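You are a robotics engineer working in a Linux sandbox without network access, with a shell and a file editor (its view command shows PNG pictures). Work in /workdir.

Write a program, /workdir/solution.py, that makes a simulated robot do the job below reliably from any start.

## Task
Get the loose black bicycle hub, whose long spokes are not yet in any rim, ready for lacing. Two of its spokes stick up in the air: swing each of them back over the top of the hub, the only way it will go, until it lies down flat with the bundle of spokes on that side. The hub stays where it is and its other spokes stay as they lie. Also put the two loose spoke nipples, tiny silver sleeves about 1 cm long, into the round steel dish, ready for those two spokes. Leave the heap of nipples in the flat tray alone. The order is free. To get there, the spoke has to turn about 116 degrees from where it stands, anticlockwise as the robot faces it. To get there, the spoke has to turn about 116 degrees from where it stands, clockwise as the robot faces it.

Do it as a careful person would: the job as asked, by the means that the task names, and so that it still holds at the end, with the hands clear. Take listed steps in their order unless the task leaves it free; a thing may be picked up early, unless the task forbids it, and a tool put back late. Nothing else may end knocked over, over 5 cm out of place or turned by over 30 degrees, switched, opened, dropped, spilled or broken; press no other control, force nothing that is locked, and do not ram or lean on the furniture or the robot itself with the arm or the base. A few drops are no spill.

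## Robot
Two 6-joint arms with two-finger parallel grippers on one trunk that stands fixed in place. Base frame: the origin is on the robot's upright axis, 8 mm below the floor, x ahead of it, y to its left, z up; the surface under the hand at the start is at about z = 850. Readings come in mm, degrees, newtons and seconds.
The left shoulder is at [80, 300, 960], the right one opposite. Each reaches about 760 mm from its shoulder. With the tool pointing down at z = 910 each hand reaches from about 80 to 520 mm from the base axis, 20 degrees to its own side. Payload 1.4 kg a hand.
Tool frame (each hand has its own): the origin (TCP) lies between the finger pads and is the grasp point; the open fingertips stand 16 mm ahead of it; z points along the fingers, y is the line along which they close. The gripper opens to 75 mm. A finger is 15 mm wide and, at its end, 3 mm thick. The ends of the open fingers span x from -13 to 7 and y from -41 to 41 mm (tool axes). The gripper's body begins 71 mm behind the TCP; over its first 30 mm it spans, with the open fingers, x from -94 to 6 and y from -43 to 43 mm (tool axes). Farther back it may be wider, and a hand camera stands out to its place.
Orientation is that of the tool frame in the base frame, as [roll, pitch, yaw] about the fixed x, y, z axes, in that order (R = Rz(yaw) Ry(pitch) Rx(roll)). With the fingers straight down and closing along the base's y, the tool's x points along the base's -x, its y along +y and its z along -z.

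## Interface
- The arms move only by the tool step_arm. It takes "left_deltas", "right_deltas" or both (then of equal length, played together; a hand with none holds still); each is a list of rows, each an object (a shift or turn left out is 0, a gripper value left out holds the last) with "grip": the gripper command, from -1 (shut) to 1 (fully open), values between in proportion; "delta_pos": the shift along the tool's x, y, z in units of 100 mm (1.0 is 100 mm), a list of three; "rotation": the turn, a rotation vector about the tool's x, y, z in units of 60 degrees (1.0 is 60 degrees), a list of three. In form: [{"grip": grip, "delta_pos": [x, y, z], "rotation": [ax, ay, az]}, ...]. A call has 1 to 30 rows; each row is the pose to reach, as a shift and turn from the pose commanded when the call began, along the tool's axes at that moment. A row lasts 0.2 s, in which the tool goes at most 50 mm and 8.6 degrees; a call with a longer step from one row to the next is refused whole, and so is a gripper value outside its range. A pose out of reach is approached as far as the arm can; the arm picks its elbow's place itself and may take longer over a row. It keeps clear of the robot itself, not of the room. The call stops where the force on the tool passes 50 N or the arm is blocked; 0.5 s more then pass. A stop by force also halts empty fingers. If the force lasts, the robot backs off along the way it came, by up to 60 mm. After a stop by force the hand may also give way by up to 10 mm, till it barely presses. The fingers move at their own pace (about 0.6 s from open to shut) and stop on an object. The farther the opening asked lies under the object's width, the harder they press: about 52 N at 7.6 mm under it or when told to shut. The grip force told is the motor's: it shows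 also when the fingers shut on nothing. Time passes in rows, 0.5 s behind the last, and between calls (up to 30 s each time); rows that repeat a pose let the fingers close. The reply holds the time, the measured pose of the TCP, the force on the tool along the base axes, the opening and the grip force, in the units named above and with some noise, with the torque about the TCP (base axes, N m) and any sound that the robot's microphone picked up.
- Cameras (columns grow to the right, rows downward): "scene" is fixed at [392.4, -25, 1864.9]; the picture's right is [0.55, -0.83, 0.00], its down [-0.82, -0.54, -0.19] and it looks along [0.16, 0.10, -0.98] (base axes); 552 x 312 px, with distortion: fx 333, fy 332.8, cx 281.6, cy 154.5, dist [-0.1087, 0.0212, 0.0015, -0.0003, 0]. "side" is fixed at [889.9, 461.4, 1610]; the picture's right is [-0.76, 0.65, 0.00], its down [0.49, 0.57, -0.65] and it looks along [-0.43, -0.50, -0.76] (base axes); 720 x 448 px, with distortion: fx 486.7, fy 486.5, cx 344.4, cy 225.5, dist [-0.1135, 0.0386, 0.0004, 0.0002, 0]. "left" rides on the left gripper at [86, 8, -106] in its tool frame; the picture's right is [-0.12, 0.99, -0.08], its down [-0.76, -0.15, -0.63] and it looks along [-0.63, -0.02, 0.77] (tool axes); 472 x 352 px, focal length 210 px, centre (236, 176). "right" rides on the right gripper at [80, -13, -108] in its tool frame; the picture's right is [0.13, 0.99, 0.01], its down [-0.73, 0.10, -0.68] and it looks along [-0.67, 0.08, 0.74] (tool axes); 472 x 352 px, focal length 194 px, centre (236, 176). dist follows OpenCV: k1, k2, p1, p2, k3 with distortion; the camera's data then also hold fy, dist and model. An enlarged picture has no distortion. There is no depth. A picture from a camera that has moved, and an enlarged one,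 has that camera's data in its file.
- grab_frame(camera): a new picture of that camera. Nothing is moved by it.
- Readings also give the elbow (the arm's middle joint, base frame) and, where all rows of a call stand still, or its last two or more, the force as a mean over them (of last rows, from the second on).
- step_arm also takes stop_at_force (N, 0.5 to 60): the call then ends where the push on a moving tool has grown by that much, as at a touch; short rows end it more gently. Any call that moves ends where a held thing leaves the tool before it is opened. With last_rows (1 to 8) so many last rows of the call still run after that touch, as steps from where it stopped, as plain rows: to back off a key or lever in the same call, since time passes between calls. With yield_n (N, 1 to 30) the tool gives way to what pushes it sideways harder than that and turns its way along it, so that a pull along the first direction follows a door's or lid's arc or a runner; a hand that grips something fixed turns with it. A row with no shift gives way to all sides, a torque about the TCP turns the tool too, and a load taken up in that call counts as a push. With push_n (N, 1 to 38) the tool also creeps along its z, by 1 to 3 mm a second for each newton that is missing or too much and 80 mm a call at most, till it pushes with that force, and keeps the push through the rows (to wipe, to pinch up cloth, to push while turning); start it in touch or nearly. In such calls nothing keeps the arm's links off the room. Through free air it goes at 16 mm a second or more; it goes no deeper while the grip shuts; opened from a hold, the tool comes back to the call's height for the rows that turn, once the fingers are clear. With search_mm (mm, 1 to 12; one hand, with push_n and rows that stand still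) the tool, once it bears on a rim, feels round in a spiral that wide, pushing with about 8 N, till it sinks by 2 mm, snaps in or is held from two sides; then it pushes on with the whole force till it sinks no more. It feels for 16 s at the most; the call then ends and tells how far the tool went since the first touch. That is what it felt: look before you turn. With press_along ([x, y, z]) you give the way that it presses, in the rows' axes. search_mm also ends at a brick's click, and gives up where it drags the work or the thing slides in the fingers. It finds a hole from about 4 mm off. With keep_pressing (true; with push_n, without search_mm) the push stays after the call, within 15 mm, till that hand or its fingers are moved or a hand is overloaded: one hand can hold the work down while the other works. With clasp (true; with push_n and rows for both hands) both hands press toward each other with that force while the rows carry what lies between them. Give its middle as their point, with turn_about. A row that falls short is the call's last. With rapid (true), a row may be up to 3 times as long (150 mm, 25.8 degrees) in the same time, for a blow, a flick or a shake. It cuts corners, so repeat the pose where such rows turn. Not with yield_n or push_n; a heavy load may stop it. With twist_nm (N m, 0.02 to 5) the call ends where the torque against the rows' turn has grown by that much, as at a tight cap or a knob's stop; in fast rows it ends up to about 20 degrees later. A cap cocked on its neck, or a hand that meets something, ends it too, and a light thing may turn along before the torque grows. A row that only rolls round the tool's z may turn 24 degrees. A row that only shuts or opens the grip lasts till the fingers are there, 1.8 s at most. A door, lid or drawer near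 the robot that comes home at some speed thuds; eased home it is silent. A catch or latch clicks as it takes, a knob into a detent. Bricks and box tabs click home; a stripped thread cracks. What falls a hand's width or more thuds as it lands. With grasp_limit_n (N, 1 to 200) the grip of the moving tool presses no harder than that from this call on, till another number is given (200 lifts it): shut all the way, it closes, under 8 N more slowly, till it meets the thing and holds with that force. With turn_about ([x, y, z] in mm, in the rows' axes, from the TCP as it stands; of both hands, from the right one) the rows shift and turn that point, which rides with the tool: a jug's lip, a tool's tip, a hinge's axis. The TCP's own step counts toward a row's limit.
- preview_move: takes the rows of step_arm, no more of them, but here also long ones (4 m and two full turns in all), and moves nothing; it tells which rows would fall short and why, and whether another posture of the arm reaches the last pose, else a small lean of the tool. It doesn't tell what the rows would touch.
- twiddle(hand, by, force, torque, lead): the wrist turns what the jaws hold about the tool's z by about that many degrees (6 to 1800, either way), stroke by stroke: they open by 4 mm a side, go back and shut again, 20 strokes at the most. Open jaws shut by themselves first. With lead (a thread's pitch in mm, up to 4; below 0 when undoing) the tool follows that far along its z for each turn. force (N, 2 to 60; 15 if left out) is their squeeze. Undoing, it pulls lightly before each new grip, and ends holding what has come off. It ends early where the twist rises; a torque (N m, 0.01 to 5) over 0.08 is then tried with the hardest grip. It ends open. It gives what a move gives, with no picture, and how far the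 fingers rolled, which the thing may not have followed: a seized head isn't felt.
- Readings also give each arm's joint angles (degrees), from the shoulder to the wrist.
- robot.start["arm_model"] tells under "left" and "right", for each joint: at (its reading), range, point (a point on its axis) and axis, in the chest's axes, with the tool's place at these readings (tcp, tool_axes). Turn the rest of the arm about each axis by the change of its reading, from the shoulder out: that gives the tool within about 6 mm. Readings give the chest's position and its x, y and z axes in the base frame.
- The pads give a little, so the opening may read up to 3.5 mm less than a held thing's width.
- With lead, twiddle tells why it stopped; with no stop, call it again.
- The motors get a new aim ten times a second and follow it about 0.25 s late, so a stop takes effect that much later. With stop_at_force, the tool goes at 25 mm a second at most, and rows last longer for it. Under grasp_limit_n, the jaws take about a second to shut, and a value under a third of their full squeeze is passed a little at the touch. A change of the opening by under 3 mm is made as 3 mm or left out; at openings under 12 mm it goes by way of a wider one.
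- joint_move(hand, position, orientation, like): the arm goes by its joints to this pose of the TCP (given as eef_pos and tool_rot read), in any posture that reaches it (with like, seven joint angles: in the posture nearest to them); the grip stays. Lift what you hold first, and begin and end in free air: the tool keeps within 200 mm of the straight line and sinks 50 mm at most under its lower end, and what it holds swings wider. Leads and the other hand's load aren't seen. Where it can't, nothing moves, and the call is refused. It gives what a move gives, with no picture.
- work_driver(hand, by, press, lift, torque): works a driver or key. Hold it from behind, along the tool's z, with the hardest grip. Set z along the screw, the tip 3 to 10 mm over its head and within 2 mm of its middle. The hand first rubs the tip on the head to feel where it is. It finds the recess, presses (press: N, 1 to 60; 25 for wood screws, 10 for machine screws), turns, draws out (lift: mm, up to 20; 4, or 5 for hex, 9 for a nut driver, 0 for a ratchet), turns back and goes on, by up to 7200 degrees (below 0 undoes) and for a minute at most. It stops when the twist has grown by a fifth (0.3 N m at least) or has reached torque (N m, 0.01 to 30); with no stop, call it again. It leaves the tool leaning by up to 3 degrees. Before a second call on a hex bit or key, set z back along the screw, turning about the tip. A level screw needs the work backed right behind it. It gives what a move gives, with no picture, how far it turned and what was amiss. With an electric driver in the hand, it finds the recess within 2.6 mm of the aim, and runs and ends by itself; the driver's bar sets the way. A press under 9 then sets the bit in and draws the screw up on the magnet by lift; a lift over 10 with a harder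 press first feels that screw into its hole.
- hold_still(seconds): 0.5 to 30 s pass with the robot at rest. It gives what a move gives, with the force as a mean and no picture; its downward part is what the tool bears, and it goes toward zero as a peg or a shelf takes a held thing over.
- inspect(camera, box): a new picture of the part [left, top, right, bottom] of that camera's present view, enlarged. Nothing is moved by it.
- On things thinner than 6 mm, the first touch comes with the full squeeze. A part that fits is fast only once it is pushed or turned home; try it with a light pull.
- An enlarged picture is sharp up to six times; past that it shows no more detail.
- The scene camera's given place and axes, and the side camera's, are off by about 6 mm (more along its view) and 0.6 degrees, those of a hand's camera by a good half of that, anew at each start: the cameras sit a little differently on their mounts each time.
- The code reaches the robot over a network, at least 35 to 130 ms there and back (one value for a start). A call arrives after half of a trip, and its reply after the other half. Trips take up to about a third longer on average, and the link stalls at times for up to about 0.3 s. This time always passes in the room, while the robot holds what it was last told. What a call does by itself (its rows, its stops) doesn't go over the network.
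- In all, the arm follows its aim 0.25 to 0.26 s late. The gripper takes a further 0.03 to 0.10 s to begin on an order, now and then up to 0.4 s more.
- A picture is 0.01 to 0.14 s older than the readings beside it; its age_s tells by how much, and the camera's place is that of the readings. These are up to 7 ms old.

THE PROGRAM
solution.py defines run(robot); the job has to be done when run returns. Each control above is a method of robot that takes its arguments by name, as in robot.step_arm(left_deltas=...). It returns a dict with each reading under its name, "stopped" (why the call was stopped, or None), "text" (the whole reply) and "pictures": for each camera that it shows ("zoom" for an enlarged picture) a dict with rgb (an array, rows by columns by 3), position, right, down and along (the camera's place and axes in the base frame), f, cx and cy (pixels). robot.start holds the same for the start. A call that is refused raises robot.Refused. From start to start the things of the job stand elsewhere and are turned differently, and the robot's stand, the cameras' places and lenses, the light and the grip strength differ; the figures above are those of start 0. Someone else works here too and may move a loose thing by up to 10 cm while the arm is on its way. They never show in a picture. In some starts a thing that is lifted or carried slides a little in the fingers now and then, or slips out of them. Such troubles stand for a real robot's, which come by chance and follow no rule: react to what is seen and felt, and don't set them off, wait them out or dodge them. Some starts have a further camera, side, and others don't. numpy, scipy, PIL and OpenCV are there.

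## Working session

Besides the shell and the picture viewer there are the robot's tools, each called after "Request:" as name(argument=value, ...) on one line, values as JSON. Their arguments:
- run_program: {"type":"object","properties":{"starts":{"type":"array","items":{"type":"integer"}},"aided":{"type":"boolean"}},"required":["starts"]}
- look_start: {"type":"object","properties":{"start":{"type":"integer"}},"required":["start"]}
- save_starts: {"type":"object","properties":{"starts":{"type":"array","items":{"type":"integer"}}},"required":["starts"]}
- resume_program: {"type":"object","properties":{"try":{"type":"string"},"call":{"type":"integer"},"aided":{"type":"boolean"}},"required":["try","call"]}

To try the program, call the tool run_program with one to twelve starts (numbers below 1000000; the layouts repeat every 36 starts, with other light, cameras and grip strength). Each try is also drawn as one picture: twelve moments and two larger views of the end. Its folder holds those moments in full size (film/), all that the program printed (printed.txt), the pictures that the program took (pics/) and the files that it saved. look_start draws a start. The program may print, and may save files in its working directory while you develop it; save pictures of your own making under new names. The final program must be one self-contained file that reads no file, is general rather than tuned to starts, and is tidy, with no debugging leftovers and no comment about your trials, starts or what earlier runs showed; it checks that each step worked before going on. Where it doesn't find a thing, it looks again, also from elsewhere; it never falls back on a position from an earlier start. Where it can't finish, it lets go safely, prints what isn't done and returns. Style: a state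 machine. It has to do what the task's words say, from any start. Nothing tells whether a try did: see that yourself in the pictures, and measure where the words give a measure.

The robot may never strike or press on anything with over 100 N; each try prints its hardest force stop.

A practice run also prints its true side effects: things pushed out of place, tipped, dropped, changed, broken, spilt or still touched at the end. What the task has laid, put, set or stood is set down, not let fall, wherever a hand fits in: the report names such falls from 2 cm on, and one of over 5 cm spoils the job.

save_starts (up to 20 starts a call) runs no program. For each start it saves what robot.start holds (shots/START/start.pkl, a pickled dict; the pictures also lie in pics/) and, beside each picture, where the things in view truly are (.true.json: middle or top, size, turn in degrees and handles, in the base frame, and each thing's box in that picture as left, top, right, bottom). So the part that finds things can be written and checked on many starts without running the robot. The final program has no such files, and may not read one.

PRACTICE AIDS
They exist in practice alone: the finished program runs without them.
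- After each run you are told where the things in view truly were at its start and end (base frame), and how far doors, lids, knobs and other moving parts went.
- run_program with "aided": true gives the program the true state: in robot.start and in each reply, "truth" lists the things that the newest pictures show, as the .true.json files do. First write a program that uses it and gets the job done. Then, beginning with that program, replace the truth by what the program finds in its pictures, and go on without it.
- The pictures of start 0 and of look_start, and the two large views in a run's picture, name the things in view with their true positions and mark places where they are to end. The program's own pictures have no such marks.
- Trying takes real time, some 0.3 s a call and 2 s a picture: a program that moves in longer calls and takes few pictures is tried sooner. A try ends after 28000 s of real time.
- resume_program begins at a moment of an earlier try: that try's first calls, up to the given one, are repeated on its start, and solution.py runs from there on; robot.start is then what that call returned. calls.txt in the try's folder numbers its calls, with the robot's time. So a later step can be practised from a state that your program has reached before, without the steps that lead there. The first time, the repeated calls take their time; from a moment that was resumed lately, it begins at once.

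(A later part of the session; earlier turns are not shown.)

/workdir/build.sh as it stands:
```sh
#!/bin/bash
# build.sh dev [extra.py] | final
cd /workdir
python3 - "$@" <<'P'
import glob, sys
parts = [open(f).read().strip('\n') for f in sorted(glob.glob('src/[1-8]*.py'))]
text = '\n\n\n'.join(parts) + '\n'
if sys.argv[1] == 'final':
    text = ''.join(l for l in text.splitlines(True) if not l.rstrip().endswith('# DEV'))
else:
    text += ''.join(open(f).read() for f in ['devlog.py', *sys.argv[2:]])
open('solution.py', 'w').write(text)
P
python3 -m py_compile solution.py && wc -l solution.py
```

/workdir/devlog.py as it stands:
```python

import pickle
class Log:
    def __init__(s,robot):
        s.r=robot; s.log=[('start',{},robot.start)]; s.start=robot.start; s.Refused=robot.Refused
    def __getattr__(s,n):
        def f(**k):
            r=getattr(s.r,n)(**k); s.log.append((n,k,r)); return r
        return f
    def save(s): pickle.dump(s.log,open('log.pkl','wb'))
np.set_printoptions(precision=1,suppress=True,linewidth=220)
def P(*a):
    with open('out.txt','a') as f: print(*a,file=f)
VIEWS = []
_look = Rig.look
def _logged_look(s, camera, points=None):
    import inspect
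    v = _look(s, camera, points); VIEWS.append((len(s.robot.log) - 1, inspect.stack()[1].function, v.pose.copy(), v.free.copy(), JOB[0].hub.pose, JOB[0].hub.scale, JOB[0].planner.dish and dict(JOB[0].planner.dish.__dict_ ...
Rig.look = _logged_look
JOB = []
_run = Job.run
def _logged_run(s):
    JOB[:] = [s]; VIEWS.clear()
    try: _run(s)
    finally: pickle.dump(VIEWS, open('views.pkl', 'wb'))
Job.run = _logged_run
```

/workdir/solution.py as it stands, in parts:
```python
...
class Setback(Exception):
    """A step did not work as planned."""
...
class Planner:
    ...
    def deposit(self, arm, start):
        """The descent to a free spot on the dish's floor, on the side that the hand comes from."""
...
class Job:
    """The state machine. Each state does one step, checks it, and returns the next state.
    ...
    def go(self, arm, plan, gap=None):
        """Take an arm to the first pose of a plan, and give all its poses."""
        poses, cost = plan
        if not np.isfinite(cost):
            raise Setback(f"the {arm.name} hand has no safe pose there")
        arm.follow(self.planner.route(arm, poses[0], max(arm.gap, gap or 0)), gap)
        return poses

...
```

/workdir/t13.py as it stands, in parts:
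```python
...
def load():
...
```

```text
truly, at the start (base frame, mm): spoke middle [595.0, -4.0, 895.0], turned to -131.8 degrees (shut -132.0, open 132.0); spoke middle [552.0, 70.0, 888.0], turned to 131.8 degrees (shut -132.0, open 132.0); steel parts dish middle [389.0, 29.0, 774.0], turned 2.0 degrees; rear axle nut middle [269.0, -598.0, 756.0], turned -99.0 degrees; spoke middle [487.0, 152.0, 776.0], turned to 61.5 degrees (shut -132.0, open 132.0); spoke middle [502.0, 167.0, 769.0], turned to 17.8 degrees (shut -132.0, open 132.0); spoke middle [522.0, 170.0, 762.0], turned to -25.9 degrees (shut -132.0, open 132.0); spoke middle [540.0, 160.0, 759.0], turned to -68.9 degrees (shut -132.0, open 132.0); spoke middle [561.0, 157.0, 780.0], turned to 80.3 degrees (shut -132.0, open 132.0); spoke middle [558.0, 170.0, 775.0], turned to 38.1 degrees (shut -132.0, open 132.0); front axle nut middle [368.0, -673.0, 756.0], turned -41.0 degrees; spoke middle [556.0, 173.0, 768.0], turned to -5.2 degrees (shut -132.0, open 132.0); spoke middle [550.0, 153.0, 759.0], turned to -89.2 degrees (shut -132.0, open 132.0); spoke middle [553.0, 166.0, 761.0], turned to -48.1 degrees (shut -132.0, open 132.0); spoke key middle [430.0, -648.0, 756.0], turned -81.0 degrees; reflector bag middle [561.0, -472.0, 782.0], turned -91.0 degrees
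truly, at the end (base frame, mm): spoke middle [604.0, 172.0, 766.0], turned to -15.8 degrees (shut -132.0, open 132.0); spoke middle [544.0, -126.0, 768.0], turned to 4.9 degrees (shut -132.0, open 132.0); spoke nipple middle [397.0, 7.0, 769.0], turned -83.0 degrees; steel parts dish middle [389.0, 29.0, 774.0], turned 2.0 degrees; spoke nipple middle [389.0, 50.0, 769.0], turned -95.0 degrees; rear axle nut middle [269.0, -598.0, 756.0], turned -99.0 degrees; reflector bag middle [561.0, -472.0, 782.0], turned -91.0 degrees; front axle nut middle [368.0, -673.0, 756.0], turned -41.0 degrees; spoke key middle [430.0, -648.0, 756.0], turned -81.0 degrees
truly, parts that move: spoke turns from -132 (shut) to 132 (open) degrees: -131.8 at the start, -131.8 to -131.8 on the way, -131.8 at the end; spoke turns from -132 (shut) to 132 (open) degrees: 131.8 at the start, 4.9 to 131.8 on the way, 4.9 at the end; spoke turns from -132 (shut) to 132 (open) degrees: 61.5 at the start, 61.5 to 61.5 on the way, 61.5 at the end; spoke turns from -132 (shut) to 132 (open) degrees: 17.8 at the start, 17.8 to 17.8 on the way, 17.8 at the end; spoke turns from -132 (shut) to 132 (open) degrees: -25.9 at the start, -25.9 to -25.6 on the way, -25.6 at the end; spoke turns from -132 (shut) to 132 (open) degrees: -68.9 at the start, -68.9 to -68.9 on the way, -68.9 at the end; spoke turns from -132 (shut) to 132 (open) degrees: 80.3 at the start, 80.3 to 80.5 on the way, 80.5 at the end; spoke turns from -132 (shut) to 132 (open) degrees: 38.1 at the start, 38.1 to 38.1 on the way, 38.1 at the end
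Both spokes lie flat and both nipples are in the dish.

start 264030: the program ran to its end; ended at 274 s after 181 calls; force stops 0; side effects: none; picture: runs/018_start264030/film.png
truly, at the start (base frame, mm): spoke middle [630.0, 7.0, 893.0], turned to -131.8 degrees (shut -132.0, open 132.0); spoke middle [594.0, 85.0, 887.0], turned to 131.8 degrees (shut -132.0, open 132.0); steel parts dish middle [357.0, 145.0, 772.0], turned -92.0 degrees; spoke nipple middle [464.0, 163.0, 753.0], turned -96.0 degrees; spoke middle [537.0, 171.0, 775.0], turned to 61.5 degrees (shut -132.0, open 132.0); spoke middle [523.0, -73.0, 777.0], turned to -102.4 degrees (shut -132.0, open 132.0); spoke middle [532.0, -92.0, 775.0], turned to -60.9 degrees (shut -132.0, open 132.0); spoke middle [553.0, 185.0, 769.0], turned to 17.8 degrees (shut -132.0, open 132.0); spoke middle [540.0, -103.0, 769.0], turned to -17.7 degrees (shut -132.0, open 132.0); spoke middle [573.0, 186.0, 761.0], turned to -25.8 degrees (shut -132.0, open 132.0); spoke middle [550.0, -104.0, 761.0], turned to 25.7 degrees (shut -132.0, open 132.0); spoke middle [590.0, 175.0, 759.0], turned to -68.9 degrees (shut -132.0, open 132.0); spoke middle [563.0, -95.0, 759.0], turned to 68.7 degrees (shut -132.0, open 132.0); spoke middle [577.0, -106.0, 774.0], turned to -38.3 degrees (shut -132.0, open 132.0); spoke middle [610.0, 170.0, 779.0], turned to 80.3 degrees (shut -132.0, open 132.0); spoke middle [582.0, -94.0, 779.0], turned to -80.5 degrees (shut -132.0, open 132.0)
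truly, at the end (base frame, mm): spoke middle [653.0, 181.0, 765.0], turned to -15.7 degrees (shut -132.0, open 132.0); spoke middle [576.0, -110.0, 767.0], turned to 4.9 degrees (shut -132.0, open 132.0); spoke nipple middle [363.0, 190.0, 768.0], turned -56.0 degrees; steel parts dish middle [373.0, 201.0, 772.0], turned -92.0 degrees; spoke nipple middle [386.0, 197.0, 768.0], turned -105.0 degrees; rear axle nut middle [321.0, -570.0, 755.0], turned -47.0 degrees; front axle nut middle [330.0, -632.0, 755.0], turned -143.0 degrees; reflector bag middle [556.0, -453.0, 781.0], turned -96.0 degrees; spoke key middle [411.0, -617.0, 755.0], turned -86.0 degrees
truly, parts that move: spoke turns from -132 (shut) to 132 (open) degrees: -131.8 at the start, -131.8 to -131.8 on the way, -131.8 at the end; spoke turns from -132 (shut) to 132 (open) degrees: 131.8 at the start, 4.9 to 131.8 on the way, 4.9 at the end; spoke turns from -132 (shut) to 132 (open) degrees: 61.5 at the start, 61.5 to 61.5 on the way, 61.5 at the end; spoke turns from -132 (shut) to 132 (open) degrees: -102.4 at the start, -102.4 to -102.4 on the way, -102.4 at the end; spoke turns from -132 (shut) to 132 (open) degrees: -60.9 at the start, -60.9 to -60.9 on the way, -60.9 at the end; spoke turns from -132 (shut) to 132 (open) degrees: 17.8 at the start, 17.8 to 17.8 on the way, 17.8 at the end; spoke turns from -132 (shut) to 132 (open) degrees: -17.7 at the start, -17.7 to -17.7 on the way, -17.7 at the end; spoke turns from -132 (shut) to 132 (open) degrees: -25.8 at the start, -25.8 to -25.6 on the way, -25.6 at the end
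Both spokes lie flat and both nipples are in the dish.

start 881349: the program ran to its end; ended at 297 s after 222 calls; force stops 0; side effects: none; picture: runs/018_start881349/film.png
truly, at the start (base frame, mm): spoke middle [632.0, 1.0, 991.0], turned to -131.8 degrees (shut -132.0, open 132.0); spoke middle [585.0, 85.0, 983.0], turned to 131.8 degrees (shut -132.0, open 132.0); spoke nipple middle [411.0, -73.0, 833.0], turned -91.0 degrees; steel parts dish middle [325.0, 87.0, 855.0], turned -67.0 degrees; spoke nipple middle [428.0, 185.0, 833.0], turned -91.0 degrees; spoke middle [513.0, 176.0, 858.0], turned to 61.4 degrees (shut -132.0, open 132.0); spoke middle [530.0, 192.0, 850.0], turned to 17.8 degrees (shut -132.0, open 132.0); spoke middle [552.0, 196.0, 842.0], turned to -25.9 degrees (shut -132.0, open 132.0); spoke middle [572.0, 185.0, 839.0], turned to -68.9 degrees (shut -132.0, open 132.0); spoke middle [589.0, 200.0, 848.0], turned to -5.2 degrees (shut -132.0, open 132.0); spoke middle [541.0, -131.0, 850.0], turned to -17.8 degrees (shut -132.0, open 132.0); spoke middle [586.0, 192.0, 841.0], turned to -48.1 degrees (shut -132.0, open 132.0); spoke middle [531.0, -118.0, 858.0], turned to -60.9 degrees (shut -132.0, open 132.0); spoke middle [592.0, 196.0, 857.0], turned to 38.1 degrees (shut -132.0, open 132.0); spoke middle [583.0, 176.0, 838.0], turned to -89.2 degrees (shut -132.0, open 132.0); spoke middle [552.0, -131.0, 844.0], turned to 26.1 degrees (shut -132.0, open 132.0)
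truly, at the end (base frame, mm): spoke middle [641.0, 197.0, 847.0], turned to -15.8 degrees (shut -132.0, open 132.0); spoke middle [579.0, -135.0, 849.0], turned to 4.9 degrees (shut -132.0, open 132.0); spoke nipple middle [335.0, 72.0, 850.0], turned -93.0 degrees; steel parts dish middle [325.0, 87.0, 855.0], turned -67.0 degrees; spoke nipple middle [339.0, 106.0, 850.0], turned -99.0 degrees; rear axle nut middle [321.0, -668.0, 836.0], turned -78.0 degrees; reflector bag middle [586.0, -496.0, 864.0], turned -91.0 degrees; spoke middle [513.0, 176.0, 858.0], turned to 61.7 degrees (shut -132.0, open 132.0); spoke middle [530.0, 192.0, 851.0], turned to 18.0 degrees (shut -132.0, open 132.0); front axle nut middle [342.0, -720.0, 836.0], turned -115.0 degrees; spoke key middle [439.0, -693.0, 836.0], turned -81.0 degrees; spoke middle [552.0, 196.0, 843.0], turned to -25.6 degrees (shut -132.0, open 132.0); spoke middle [592.0, 195.0, 857.0], turned to 38.3 degrees (shut -132.0, open 132.0); spoke middle [572.0, 185.0, 840.0], turned to -68.7 degrees (shut -132.0, open 132.0); spoke middle [589.0, 199.0, 849.0], turned to -5.0 degrees (shut -132.0, open 132.0); spoke middle [531.0, -118.0, 858.0], turned to -61.0 degrees (shut -132.0, open 132.0)
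truly, parts that move: spoke turns from -132 (shut) to 132 (open) degrees: -131.8 at the start, -131.8 to -15.8 on the way, -15.8 at the end; spoke turns from -132 (shut) to 132 (open) degrees: 131.8 at the start, 131.8 to 131.8 on the way, 131.8 at the end; spoke turns from -132 (shut) to 132 (open) degrees: 61.4 at the start, 61.4 to 61.4 on the way, 61.4 at the end; spoke turns from -132 (shut) to 132 (open) degrees: 17.8 at the start, 17.8 to 17.8 on the way, 17.8 at the end; spoke turns from -132 (shut) to 132 (open) degrees: -25.9 at the start, -25.9 to -25.9 on the way, -25.9 at the end; spoke turns from -132 (shut) to 132 (open) degrees: -68.9 at the start, -68.9 to -68.9 on the way, -68.9 at the end; spoke turns from -132 (shut) to 132 (open) degrees: -5.2 at the start, -5.2 to -5.2 on the way, -5.2 at the end; spoke turns from -132 (shut) to 132 (open) degrees: -17.8 at the start, -17.8 to -17.8 on the way, -17.8 at the end
Both spokes lie flat and both nipples are in the dish.

start 35718: the program ran to its end; ended at 294 s after 188 calls; force stops 0; side effects: none; picture: runs/018_start35718/film.png
truly, at the start (base frame, mm): spoke middle [630.0, 7.0, 893.0], turned to -131.8 degrees (shut -132.0, open 132.0); spoke middle [594.0, 85.0, 887.0], turned to 131.8 degrees (shut -132.0, open 132.0); steel parts dish middle [357.0, 145.0, 772.0], turned -92.0 degrees; rear axle nut middle [321.0, -570.0, 755.0], turned -47.0 degrees; front axle nut middle [330.0, -632.0, 755.0], turned -143.0 degrees; spoke middle [537.0, 171.0, 775.0], turned to 61.4 degrees (shut -132.0, open 132.0); spoke key middle [411.0, -617.0, 755.0], turned -86.0 degrees; spoke middle [553.0, 185.0, 769.0], turned to 17.8 degrees (shut -132.0, open 132.0);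 reflector bag middle [556.0, -453.0, 781.0], turned -96.0 degrees; spoke middle [573.0, 186.0, 761.0], turned to -25.9 degrees (shut -132.0, open 132.0); spanner middle [334.0, -705.0, 755.0], turned -14.0 degrees; spoke middle [590.0, 175.0, 759.0], turned to -68.9 degrees (shut -132.0, open 132.0); spoke middle [523.0, -73.0, 777.0], turned to -102.4 degrees (shut -132.0, open 132.0); spoke middle [610.0, 170.0, 779.0], turned to 80.3 degrees (shut -132.0, open 132.0); spoke middle [608.0, 183.0, 774.0], turned to 38.1 degrees (shut -132.0, open 132.0); spoke middle [599.0, 167.0, 758.0], turned to -89.2 degrees (shut -132.0, open 132.0)
truly, at the end (base frame, mm): spoke middle [654.0, 181.0, 765.0], turned to -15.8 degrees (shut -132.0, open 132.0); spoke middle [575.0, -110.0, 767.0], turned to 4.8 degrees (shut -132.0, open 132.0); spoke nipple middle [354.0, 124.0, 768.0], turned -59.0 degrees; steel parts dish middle [357.0, 145.0, 772.0], turned -92.0 degrees; spoke nipple middle [370.0, 149.0, 768.0], turned -94.0 degrees; rear axle nut middle [321.0, -570.0, 755.0], turned -47.0 degrees; front axle nut middle [330.0, -632.0, 755.0], turned -143.0 degrees; reflector bag middle [556.0, -453.0, 781.0], turned -96.0 degrees; spoke key middle [411.0, -617.0, 755.0], turned -86.0 degrees
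truly, parts that move: spoke turns from -132 (shut) to 132 (open) degrees: -131.8 at the start, -131.8 to -131.8 on the way, -131.8 at the end; spoke turns from -132 (shut) to 132 (open) degrees: 131.8 at the start, 131.8 to 131.8 on the way, 131.8 at the end; spoke turns from -132 (shut) to 132 (open) degrees: 61.4 at the start, 61.4 to 61.4 on the way, 61.4 at the end; spoke turns from -132 (shut) to 132 (open) degrees: 17.8 at the start, 17.8 to 17.8 on the way, 17.8 at the end; spoke turns from -132 (shut) to 132 (open) degrees: -25.9 at the start, -25.9 to -25.6 on the way, -25.6 at the end; spoke turns from -132 (shut) to 132 (open) degrees: -68.9 at the start, -68.9 to -68.9 on the way, -68.9 at the end; spoke turns from -132 (shut) to 132 (open) degrees: -102.4 at the start, -102.4 to -102.4 on the way, -102.4 at the end; spoke turns from -132 (shut) to 132 (open) degrees: 80.3 at the start, 80.3 to 80.5 on the way, 80.5 at the end
Both spokes lie flat and both nipples are in the dish.

start 607992: the program ran to its end; ended at 298 s after 174 calls; force stops 0; side effects: none; picture: runs/018_start607992/film.png
truly, at the start (base frame, mm): spoke middle [699.0, -68.0, 1005.0], turned to -131.8 degrees (shut -132.0, open 132.0); spoke middle [656.0, 19.0, 997.0], turned to 131.8 degrees (shut -132.0, open 132.0); spoke nipple middle [475.0, -130.0, 847.0], turned -94.0 degrees; steel parts dish middle [433.0, 27.0, 867.0], turned -78.0 degrees; spoke nipple middle [505.0, 127.0, 847.0], turned -94.0 degrees; spoke middle [592.0, -182.0, 871.0], turned to -60.9 degrees (shut -132.0, open 132.0); spoke middle [602.0, -194.0, 864.0], turned to -17.7 degrees (shut -132.0, open 132.0); spoke middle [582.0, -161.0, 874.0], turned to -102.4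 degrees (shut -132.0, open 132.0); spoke middle [613.0, -195.0, 857.0], turned to 26.2 degrees (shut -132.0, open 132.0); spoke middle [628.0, -185.0, 853.0], turned to 68.7 degrees (shut -132.0, open 132.0); spoke middle [636.0, -193.0, 855.0], turned to 47.8 degrees (shut -132.0, open 132.0); spoke middle [644.0, -197.0, 870.0], turned to -38.3 degrees (shut -132.0, open 132.0); spoke middle [589.0, 114.0, 871.0], turned to 61.4 degrees (shut -132.0, open 132.0); spoke middle [607.0, 129.0, 864.0], turned to 17.8 degrees (shut -132.0, open 132.0); spoke middle [649.0, -183.0, 876.0], turned to -80.5 degrees (shut -132.0, open 132.0); spoke middle [629.0, 131.0, 856.0], turned to -25.9 degrees (shut -132.0, open 132.0)
truly, at the end (base frame, mm): spoke middle [722.0, 128.0, 861.0], turned to -15.8 degrees (shut -132.0, open 132.0); spoke middle [641.0, -201.0, 863.0], turned to 4.9 degrees (shut -132.0, open 132.0); spoke nipple middle [438.0, 4.0, 862.0], turned -96.0 degrees; steel parts dish middle [433.0, 27.0, 867.0], turned -78.0 degrees; spoke nipple middle [446.0, 47.0, 862.0], turned -97.0 degrees; rear axle nut middle [388.0, -723.0, 849.0], turned -147.0 degrees; reflector bag middle [629.0, -562.0, 878.0], turned -94.0 degrees; spoke middle [592.0, -182.0, 872.0], turned to -61.0 degrees (shut -132.0, open 132.0); spoke middle [582.0, -161.0, 875.0], turned to -102.5 degrees (shut -132.0, open 132.0); spoke middle [602.0, -194.0, 865.0], turned to -17.8 degrees (shut -132.0, open 132.0)
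truly, parts that move: spoke turns from -132 (shut) to 132 (open) degrees: -131.8 at the start, -131.8 to -131.8 on the way, -131.8 at the end; spoke turns from -132 (shut) to 132 (open) degrees: 131.8 at the start, 4.8 to 131.8 on the way, 4.9 at the end; spoke turns from -132 (shut) to 132 (open) degrees: -60.9 at the start, -60.9 to -60.9 on the way, -60.9 at the end; spoke turns from -132 (shut) to 132 (open) degrees: -17.7 at the start, -17.7 to -17.7 on the way, -17.7 at the end; spoke turns from -132 (shut) to 132 (open) degrees: -102.4 at the start, -102.4 to -102.4 on the way, -102.4 at the end; spoke turns from -132 (shut) to 132 (open) degrees: 26.2 at the start, 26.2 to 26.2 on the way, 26.2 at the end; spoke turns from -132 (shut) to 132 (open) degrees: 68.7 at the start, 68.7 to 68.7 on the way, 68.7 at the end; spoke turns from -132 (shut) to 132 (open) degrees: 47.8 at the start, 47.8 to 47.8 on the way, 47.8 at the end
Both spokes lie flat and both nipples are in the dish.

start 153401: the program ran to its end; ended at 282 s after 178 calls; force stops 0; side effects: none; picture: runs/018_start153401/film.png
truly, at the start (base frame, mm): spoke middle [682.0, 7.0, 999.0], turned to -131.8 degrees (shut -132.0, open 132.0); spoke middle [639.0, 93.0, 992.0], turned to 131.8 degrees (shut -132.0, open 132.0); steel parts dish middle [379.0, 153.0, 864.0], turned -108.0 degrees; spoke middle [571.0, 187.0, 867.0], turned to 61.4 degrees (shut -132.0, open 132.0); spoke middle [589.0, 203.0, 860.0], turned to 17.8 degrees (shut -132.0, open 132.0); spoke middle [611.0, 205.0, 852.0], turned to -25.9 degrees (shut -132.0, open 132.0); spoke middle [631.0, 193.0, 848.0], turned to -68.9 degrees (shut -132.0, open 132.0); spoke middle [587.0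, -120.0, 860.0], turned to -17.8 degrees (shut -132.0, open 132.0); spoke middle [577.0, -107.0, 867.0], turned to -60.9 degrees (shut -132.0, open 132.0); spoke middle [649.0, 207.0, 858.0], turned to -5.2 degrees (shut -132.0, open 132.0); spoke middle [645.0, 200.0, 851.0], turned to -48.1 degrees (shut -132.0, open 132.0); spoke middle [598.0, -120.0, 853.0], turned to 26.2 degrees (shut -132.0, open 132.0); spoke middle [641.0, 184.0, 848.0], turned to -89.2 degrees (shut -132.0, open 132.0); spoke middle [651.0, 203.0, 866.0], turned to 38.1 degrees (shut -132.0, open 132.0); spoke middle [567.0, -87.0, 870.0], turned to -102.4 degrees (shut -132.0, open 132.0); reflector bag middle [616.0, -486.0, 873.0], turned -94.0 degrees
truly, at the end (base frame, mm): spoke middle [702.0, 203.0, 856.0], turned to -15.8 degrees (shut -132.0, open 132.0); spoke middle [631.0, -126.0, 858.0], turned to 4.8 degrees (shut -132.0, open 132.0); spoke nipple middle [384.0, 129.0, 858.0], turned -86.0 degrees; steel parts dish middle [379.0, 153.0, 864.0], turned -108.0 degrees; spoke nipple middle [398.0, 165.0, 858.0], turned -98.0 degrees; front axle nut middle [330.0, -693.0, 845.0], turned -94.0 degrees; rear axle nut middle [357.0, -702.0, 845.0], turned -44.0 degrees; reflector bag middle [616.0, -486.0, 873.0], turned -94.0 degrees; spoke key middle [461.0, -675.0, 845.0], turned -84.0 degrees; spoke middle [571.0, 187.0, 867.0], turned to 61.7 degrees (shut -132.0, open 132.0); spoke middle [589.0, 203.0, 860.0], turned to 18.0 degrees (shut -132.0, open 132.0)
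truly, parts that move: spoke turns from -132 (shut) to 132 (open) degrees: -131.8 at the start, -131.8 to -131.8 on the way, -131.8 at the end; spoke turns from -132 (shut) to 132 (open) degrees: 131.8 at the start, 131.8 to 131.8 on the way, 131.8 at the end; spoke turns from -132 (shut) to 132 (open) degrees: 61.4 at the start, 61.4 to 61.7 on the way, 61.7 at the end; spoke turns from -132 (shut) to 132 (open) degrees: 17.8 at the start, 17.8 to 17.8 on the way, 17.8 at the end; spoke turns from -132 (shut) to 132 (open) degrees: -25.9 at the start, -25.9 to -25.9 on the way, -25.9 at the end; spoke turns from -132 (shut) to 132 (open) degrees: -68.9 at the start, -68.9 to -68.9 on the way, -68.9 at the end; spoke turns from -132 (shut) to 132 (open) degrees: -17.8 at the start, -17.8 to -17.8 on the way, -17.8 at the end; spoke turns from -132 (shut) to 132 (open) degrees: -60.9 at the start, -60.9 to -60.9 on the way, -60.9 at the end
Both spokes lie flat and both nipples are in the dish.

start 999026: the program ran to its end; ended at 290 s after 201 calls; force stops 0; side effects: none; picture: runs/018_start999026/film.png
truly, at the start (base frame, mm): spoke middle [571.0, -7.0, 881.0], turned to -131.8 degrees (shut -132.0, open 132.0); spoke middle [532.0, 69.0, 875.0], turned to 131.8 degrees (shut -132.0, open 132.0); steel parts dish middle [356.0, 28.0, 758.0], turned -18.0 degrees; spoke middle [468.0, -91.0, 766.0], turned to -102.4 degrees (shut -132.0, open 132.0); spoke middle [477.0, -110.0, 763.0], turned to -60.9 degrees (shut -132.0, open 132.0); spoke middle [471.0, 153.0, 763.0], turned to 61.4 degrees (shut -132.0, open 132.0); spoke middle [486.0, -121.0, 757.0], turned to -17.7 degrees (shut -132.0, open 132.0); spoke middle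 [487.0, 167.0, 757.0], turned to 17.8 degrees (shut -132.0, open 132.0); spoke middle [496.0, -121.0, 750.0], turned to 25.7 degrees (shut -132.0, open 132.0); spoke middle [527.0, -111.0, 767.0], turned to -80.5 degrees (shut -132.0, open 132.0); spoke middle [523.0, -123.0, 762.0], turned to -38.3 degrees (shut -132.0, open 132.0); spoke middle [508.0, -112.0, 747.0], turned to 68.7 degrees (shut -132.0, open 132.0); spoke middle [516.0, -119.0, 749.0], turned to 47.8 degrees (shut -132.0, open 132.0); spoke middle [506.0, 169.0, 750.0], turned to -25.9 degrees (shut -132.0, open 132.0); spoke middle [544.0, 155.0, 767.0], turned to 80.3 degrees (shut -132.0, open 132.0); spoke middle [524.0, 159.0, 747.0], turned to -68.9 degrees (shut -132.0, open 132.0)
truly, at the end (base frame, mm): spoke middle [586.0, 167.0, 754.0], turned to -15.8 degrees (shut -132.0, open 132.0); spoke middle [518.0, -126.0, 755.0], turned to 4.9 degrees (shut -132.0, open 132.0); spoke nipple middle [362.0, 6.0, 754.0], turned -94.0 degrees; steel parts dish middle [356.0, 28.0, 758.0], turned -18.0 degrees; spoke nipple middle [364.0, 45.0, 754.0], turned -97.0 degrees; rear axle nut middle [240.0, -569.0, 744.0], turned -54.0 degrees; reflector bag middle [516.0, -470.0, 769.0], turned -94.0 degrees; front axle nut middle [301.0, -633.0, 744.0], turned -122.0 degrees; spoke key middle [378.0, -639.0, 744.0], turned -84.0 degrees
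truly, parts that move: spoke turns from -132 (shut) to 132 (open) degrees: -131.8 at the start, -131.8 to -131.8 on the way, -131.8 at the end; spoke turns from -132 (shut) to 132 (open) degrees: 131.8 at the start, 131.8 to 131.8 on the way, 131.8 at the end; spoke turns from -132 (shut) to 132 (open) degrees: -102.4 at the start, -102.4 to -102.4 on the way, -102.4 at the end; spoke turns from -132 (shut) to 132 (open) degrees: -60.9 at the start, -60.9 to -60.9 on the way, -60.9 at the end; spoke turns from -132 (shut) to 132 (open) degrees: 61.4 at the start, 61.4 to 61.4 on the way, 61.4 at the end; spoke turns from -132 (shut) to 132 (open) degrees: -17.7 at the start, -17.7 to -17.7 on the way, -17.7 at the end; spoke turns from -132 (shut) to 132 (open) degrees: 17.8 at the start, 17.8 to 17.8 on the way, 17.8 at the end; spoke turns from -132 (shut) to 132 (open) degrees: 25.7 at the start, 25.7 to 25.7 on the way, 25.7 at the end
Both spokes lie flat and both nipples are in the dish.

start 420683: the program ran to its end; ended at 307 s after 177 calls; force stops 0; side effects: none; picture: runs/018_start420683/film.png
truly, at the start (base frame, mm): spoke middle [718.0, -29.0, 993.0], turned to -131.8 degrees (shut -132.0, open 132.0); spoke middle [660.0, 47.0, 985.0], turned to 131.8 degrees (shut -132.0, open 132.0); spoke nipple middle [512.0, -131.0, 837.0], turned -83.0 degrees; steel parts dish middle [450.0, -29.0, 858.0], turned 98.0 degrees; spoke nipple middle [493.0, 124.0, 837.0], turned -83.0 degrees; spoke middle [592.0, 145.0, 854.0], turned to 17.8 degrees (shut -132.0, open 132.0); spoke middle [577.0, 127.0, 861.0], turned to 61.4 degrees (shut -132.0, open 132.0); spoke middle [613.0, 151.0, 846.0], turned to -25.9 degrees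 (shut -132.0, open 132.0); spoke middle [623.0, -141.0, 864.0], turned to -102.4 degrees (shut -132.0, open 132.0); spoke middle [636.0, -159.0, 861.0], turned to -60.9 degrees (shut -132.0, open 132.0); spoke middle [648.0, -170.0, 854.0], turned to -17.8 degrees (shut -132.0, open 132.0); spoke middle [634.0, 143.0, 843.0], turned to -68.9 degrees (shut -132.0, open 132.0); spoke middle [649.0, 160.0, 852.0], turned to -5.2 degrees (shut -132.0, open 132.0); spoke middle [647.0, 152.0, 845.0], turned to -48.1 degrees (shut -132.0, open 132.0); spoke middle [659.0, -168.0, 848.0], turned to 26.2 degrees (shut -132.0, open 132.0); spoke middle [652.0, 156.0, 860.0], turned to 38.1 degrees (shut -132.0, open 132.0)
truly, at the end (base frame, mm): spoke middle [707.0, 166.0, 851.0], turned to -15.8 degrees (shut -132.0, open 132.0); spoke middle [691.0, -168.0, 853.0], turned to 4.8 degrees (shut -132.0, open 132.0); spoke nipple middle [461.0, -51.0, 853.0], turned -74.0 degrees; steel parts dish middle [450.0, -29.0, 858.0], turned 98.0 degrees; spoke nipple middle [456.0, -8.0, 853.0], turned -93.0 degrees
truly, parts that move: spoke turns from -132 (shut) to 132 (open) degrees: -131.8 at the start, -131.8 to -131.8 on the way, -131.8 at the end; spoke turns from -132 (shut) to 132 (open) degrees: 131.8 at the start, 4.8 to 131.8 on the way, 4.8 at the end; spoke turns from -132 (shut) to 132 (open) degrees: 17.8 at the start, 17.8 to 17.8 on the way, 17.8 at the end; spoke turns from -132 (shut) to 132 (open) degrees: 61.4 at the start, 61.4 to 61.4 on the way, 61.4 at the end; spoke turns from -132 (shut) to 132 (open) degrees: -25.9 at the start, -25.9 to -25.7 on the way, -25.7 at the end; spoke turns from -132 (shut) to 132 (open) degrees: -102.4 at the start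, -102.6 to -102.4 on the way, -102.6 at the end; spoke turns from -132 (shut) to 132 (open) degrees: -60.9 at the start, -60.9 to -60.9 on the way, -60.9 at the end; spoke turns from -132 (shut) to 132 (open) degrees: -17.8 at the start, -17.8 to -17.8 on the way, -17.8 at the end
Both spokes lie flat and both nipples are in the dish.

start 77464: the program ran to its end; ended at 331 s after 196 calls; force stops 0; side effects: none; picture: runs/018_start77464/film.png
truly, at the start (base frame, mm): spoke middle [703.0, -43.0, 996.0], turned to -131.8 degrees (shut -132.0, open 132.0); spoke middle [660.0, 43.0, 988.0], turned to 131.8 degrees (shut -132.0, open 132.0); spoke nipple middle [480.0, -106.0, 839.0], turned -94.0 degrees; steel parts dish middle [387.0, 57.0, 858.0], turned -3.0 degrees; spoke middle [598.0, -157.0, 863.0], turned to -60.9 degrees (shut -132.0, open 132.0); spoke middle [608.0, -170.0, 856.0], turned to -17.7 degrees (shut -132.0, open 132.0); spoke middle [588.0, -137.0, 866.0], turned to -102.4 degrees (shut -132.0, open 132.0); spoke middle [593.0, 137.0, 863.0], turned to 61.4 degrees (shut -132.0, open 132.0); spoke middle [619.0, -171.0, 849.0], turned to 26.2 degrees (shut -132.0, open 132.0); spoke middle [610.0, 153.0, 856.0], turned to 17.8 degrees (shut -132.0, open 132.0); spoke middle [633.0, -160.0, 845.0], turned to 68.7 degrees (shut -132.0, open 132.0); spoke middle [633.0, 155.0, 848.0], turned to -25.9 degrees (shut -132.0, open 132.0); spoke middle [642.0, -168.0, 847.0], turned to 47.8 degrees (shut -132.0, open 132.0); spoke middle [649.0, -172.0, 862.0], turned to -38.3 degrees (shut -132.0, open 132.0); spoke middle [654.0, -159.0, 867.0], turned to -80.5 degrees (shut -132.0, open 132.0); spoke middle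 [652.0, 143.0, 845.0], turned to -68.9 degrees (shut -132.0, open 132.0)
truly, at the end (base frame, mm): spoke middle [723.0, 153.0, 852.0], turned to -15.8 degrees (shut -132.0, open 132.0); spoke middle [651.0, -176.0, 854.0], turned to 4.9 degrees (shut -132.0, open 132.0); spoke nipple middle [395.0, 37.0, 853.0], turned -83.0 degrees; steel parts dish middle [387.0, 57.0, 858.0], turned -3.0 degrees; spoke nipple middle [402.0, 76.0, 853.0], turned -95.0 degrees; rear axle nut middle [366.0, -709.0, 841.0], turned -92.0 degrees; reflector bag middle [636.0, -536.0, 869.0], turned -94.0 degrees
truly, parts that move: spoke turns from -132 (shut) to 132 (open) degrees: -131.8 at the start, -131.8 to -131.8 on the way, -131.8 at the end; spoke turns from -132 (shut) to 132 (open) degrees: 131.8 at the start, 131.8 to 131.8 on the way, 131.8 at the end; spoke turns from -132 (shut) to 132 (open) degrees: -60.9 at the start, -60.9 to -60.9 on the way, -60.9 at the end; spoke turns from -132 (shut) to 132 (open) degrees: -17.7 at the start, -17.8 to -17.7 on the way, -17.8 at the end; spoke turns from -132 (shut) to 132 (open) degrees: -102.4 at the start, -102.5 to -102.4 on the way, -102.5 at the end; spoke turns from -132 (shut) to 132 (open) degrees: 61.4 at the start, 61.4 to 61.4 on the way, 61.4 at the end; spoke turns from -132 (shut) to 132 (open) degrees: 26.2 at the start, 26.2 to 26.2 on the way, 26.2 at the end; spoke turns from -132 (shut) to 132 (open) degrees: 17.8 at the start, 17.8 to 18 on the way, 18 at the end
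Both spokes lie flat and both nipples are in the dish.
```

```bash
cd /workdir; awk '$1>78{printf "%s:%s:%s ", $1,$2,substr($4,1,4)}' runs/018_start9125/calls.txt; python3 - <<'E'
import json,glob,cv2,numpy as np
fs=sorted(glob.glob('runs/018_start9125/pics/*_zoom.json'))
P=[json.load(open(f))['position'] for f in fs]
ks=[i for i,p in enumerate(P) if p[2]<990]
print(); print([(fs[i][-13:-10],[int(v) for v in P[i]]) for i in ks])
def tile(i):
    im=cv2.resize(cv2.imread(fs[i][:-4]+'png'),(236,176),interpolation=cv2.INTER_AREA); cv2.putText(im,fs[i][-13:-10],(3,16),0,.55,(0,255,255),2); return im
T=[tile(i) for i in ks]; T+=[T[0]*0]*(-len(T)%6)
cv2.imwrite('v/a.png',np.vstack([np.hstack(T[i:i+6]) for i in range(0,len(T),6)]))
E
```

```text
79:138.7:insp 80:139.4:insp 81:140.3:insp 82:140.8:insp 83:149.9:step 84:150.7:step 85:150.8:insp 86:151.3:insp 87:153.3:step 88:154.5:step 89:156.1:step 90:157.1:step 91:158.1:step 92:159.1:step 93:160.1:step 94:161.1:step 95:162.3:step 96:163.7:step 97:163.8:insp 98:170.4:step 99:172.2:step 100:172.3:grab 101:172.5:insp 102:178.9:step 103:179.1:insp 104:179.6:insp 105:182.2:step 106:183.0:step 107:184.8:step 108:185.8:step 109:186.8:step 110:187.8:step 111:188.8:step 112:189.8:step 113:190.8:step 114:191.8:step 115:193.0:step 116:194.6:step 117:194.7:insp 118:198.1:step 119:199.9:step 120:204.5:step 121:204.6:insp 122:205.1:insp 123:206.0:insp 124:206.5:insp 125:207.4:insp 126:209.4:step 127:210.4:step 128:211.4:step 129:212.4:step 130:213.4:step 131:214.6:step 132:216.0:step 133:216.8:step 134:218.8:step 135:220.2:step 136:220.3:insp 137:220.4:grab 138:220.5:insp 139:220.7:insp 140:220.8:insp 141:220.9:insp 142:221.1:insp 143:221.3:insp 144:221.4:grab 145:221.6:insp 146:228.2:step 147:228.3:insp 148:228.8:insp 149:233.6:step 150:233.7:insp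 151:234.2:insp 152:236.7:step 153:237.6:step 154:239.5:step 155:240.4:step 156:241.4:step 157:242.2:step 158:243.3:step 159:244.3:step 160:245.3:step 161:246.3:step 162:247.5:step 163:248.9:step 164:249.0:insp 165:252.6:step 166:254.4:step 167:258.3:step 168:258.4:insp 169:260.4:step 170:261.4:step 171:262.4:step 172:263.4:step 173:264.4:step 174:265.4:step 175:266.6:step 176:268.0:step 177:269.8:step 178:270.6:step 179:272.6:step 180:273.9:step 181:274.1:insp 182:277.7:step 183:277.8:insp 184:278.3:insp 185:283.2:step 186:284.4:step 
[('093', [206, 446, 919]), ('094', [206, 446, 919]), ('097', [179, 446, 927]), ('098', [179, 446, 927]), ('100', [179, 446, 927]), ('104', [219, 345, 945]), ('105', [219, 345, 945]), ('117', [185, 337, 888]), ('122', [186, 337, 946]), ('124', [177, 343, 941]), ('125', [177, 343, 941]), ('140', [176, 347, 886]), ('145', [158, 244, 935]), ('146', [159, 244, 935]), ('161', [156, 244, 937]), ('163', [156, 244, 937]), ('164', [156, 244, 937]), ('165', [156, 244, 937]), ('166', [156, 244, 937]), ('167', [156, 244, 937]), ('168', [156, 244, 937]), ('172', [308, 146, 926]), ('173', [308, 146, 926]), ('176', [306, 144, 924]), ('177', [306, 144, 924]), ('191', [305, 141, 867]), ('195', [210, 136, 918]), ('209', [212, 136, 920])]
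```

View /workdir/v/a.png

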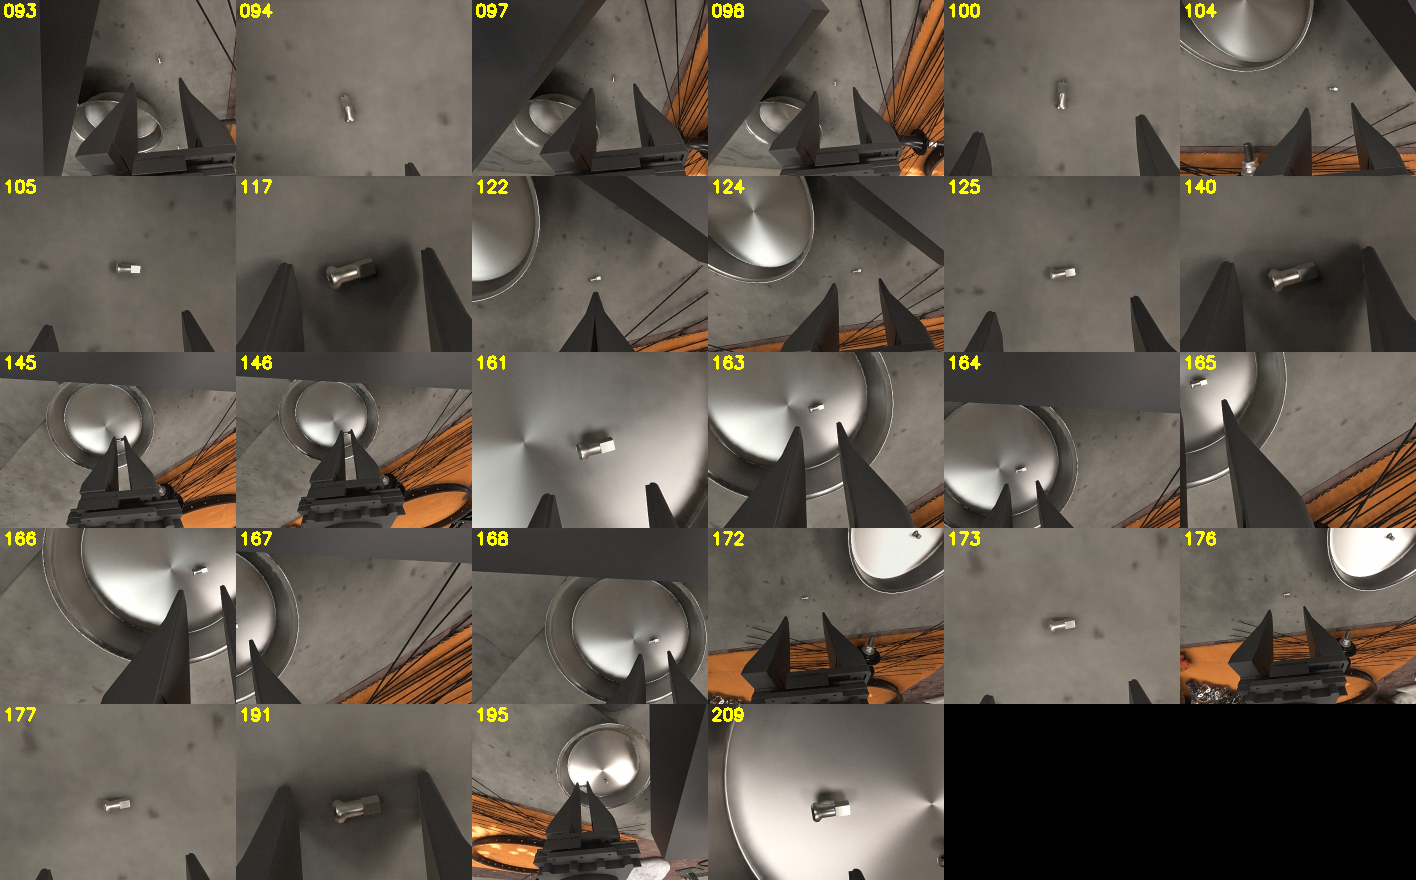

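```bash
cd /workdir && cat > giveup.py <<'E'

MOST_SETBACKS = 2
def carry_nipple(self):
    self.go(self.arm, self.planner.deposit(self.arm, self.arm.pose))
    raise Setback("the dish is not under the hand")
Job.carry_nipple = carry_nipple
E
./build.sh dev giveup.py
```

```text
1682 solution.py
```

Request:
run_program(starts=[1], aided=true)

```text
start 1: the program ran to its end; ended at 216 s after 123 calls; force stops 0; side effects: none; picture: runs/019_start1/film.png
truly, at the start (base frame, mm): spoke middle [644.0, -11.0, 882.0], turned to -131.8 degrees (shut -132.0, open 132.0); spoke middle [605.0, 64.0, 876.0], turned to 131.8 degrees (shut -132.0, open 132.0); steel parts dish middle [387.0, 6.0, 762.0], turned -99.0 degrees; spoke middle [545.0, 147.0, 766.0], turned to 61.4 degrees (shut -132.0, open 132.0); spoke middle [560.0, 160.0, 759.0], turned to 17.8 degrees (shut -132.0, open 132.0); spoke middle [580.0, 162.0, 752.0], turned to -25.9 degrees (shut -132.0, open 132.0); spoke middle [597.0, 152.0, 750.0], turned to -68.9 degrees (shut -132.0, open 132.0); spoke middle [617.0, 149.0, 769.0], turned to 80.3 degrees (shut -132.0, open 132.0); spoke middle [615.0, 161.0, 765.0], turned to 38.1 degrees (shut -132.0, open 132.0); spoke middle [606.0, 144.0, 749.0], turned to -89.2 degrees (shut -132.0, open 132.0); spoke middle [543.0, -94.0, 768.0], turned to -102.4 degrees (shut -132.0, open 132.0); spoke middle [613.0, 164.0, 758.0], turned to -5.2 degrees (shut -132.0, open 132.0); spoke middle [610.0, 158.0, 751.0], turned to -48.1 degrees (shut -132.0, open 132.0); spoked rear hub middle [624.0, 17.0, 772.0], turned -93.0 degrees; spoke middle [552.0, -112.0, 766.0], turned to -60.9 degrees (shut -132.0, open 132.0); spoke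 middle [647.0, 150.0, 769.0], turned to 69.9 degrees (shut -132.0, open 132.0)
truly, at the end (base frame, mm): spoke middle [655.0, 161.0, 756.0], turned to -15.8 degrees (shut -132.0, open 132.0); spoke middle [591.0, -128.0, 758.0], turned to 4.9 degrees (shut -132.0, open 132.0); spoke nipple middle [446.0, -90.0, 745.0], turned -93.0 degrees; steel parts dish middle [387.0, 6.0, 762.0], turned -99.0 degrees; front axle nut middle [361.0, -604.0, 746.0], turned -129.0 degrees; rear axle nut middle [299.0, -626.0, 746.0], turned -146.0 degrees
truly, parts that move: spoke turns from -132 (shut) to 132 (open) degrees: -131.8 at the start, -131.8 to -131.8 on the way, -131.8 at the end; spoke turns from -132 (shut) to 132 (open) degrees: 131.8 at the start, 4.8 to 131.8 on the way, 4.9 at the end; spoke turns from -132 (shut) to 132 (open) degrees: 61.4 at the start, 61.4 to 61.4 on the way, 61.4 at the end; spoke turns from -132 (shut) to 132 (open) degrees: 17.8 at the start, 17.8 to 17.8 on the way, 17.8 at the end; spoke turns from -132 (shut) to 132 (open) degrees: -25.9 at the start, -25.9 to -25.6 on the way, -25.6 at the end; spoke turns from -132 (shut) to 132 (open) degrees: -68.9 at the start, -68.9 to -68.9 on the way, -68.9 at the end; spoke turns from -132 (shut) to 132 (open) degrees: 80.3 at the start, 80.3 to 80.3 on the way, 80.3 at the end; spoke turns from -132 (shut) to 132 (open) degrees: 38.1 at the start, 38.1 to 38.3 on the way, 38.3 at the end
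Setback: the dish is not under the hand.
Setback: the dish is not under the hand.
Not done: only 0 of the 2 nipples were seen in the dish.
```

```bash
cd /workdir && ./build.sh final && cmp solution.py final_v1.py && cmp solution.py runs/018_start9125/solution.py && echo "restored, identical"; grep -n '#' solution.py | grep -iE 'start [0-9]|trial|earlier run|layout|debug|todo' 
```

```text
1628 solution.py
restored, identical
```

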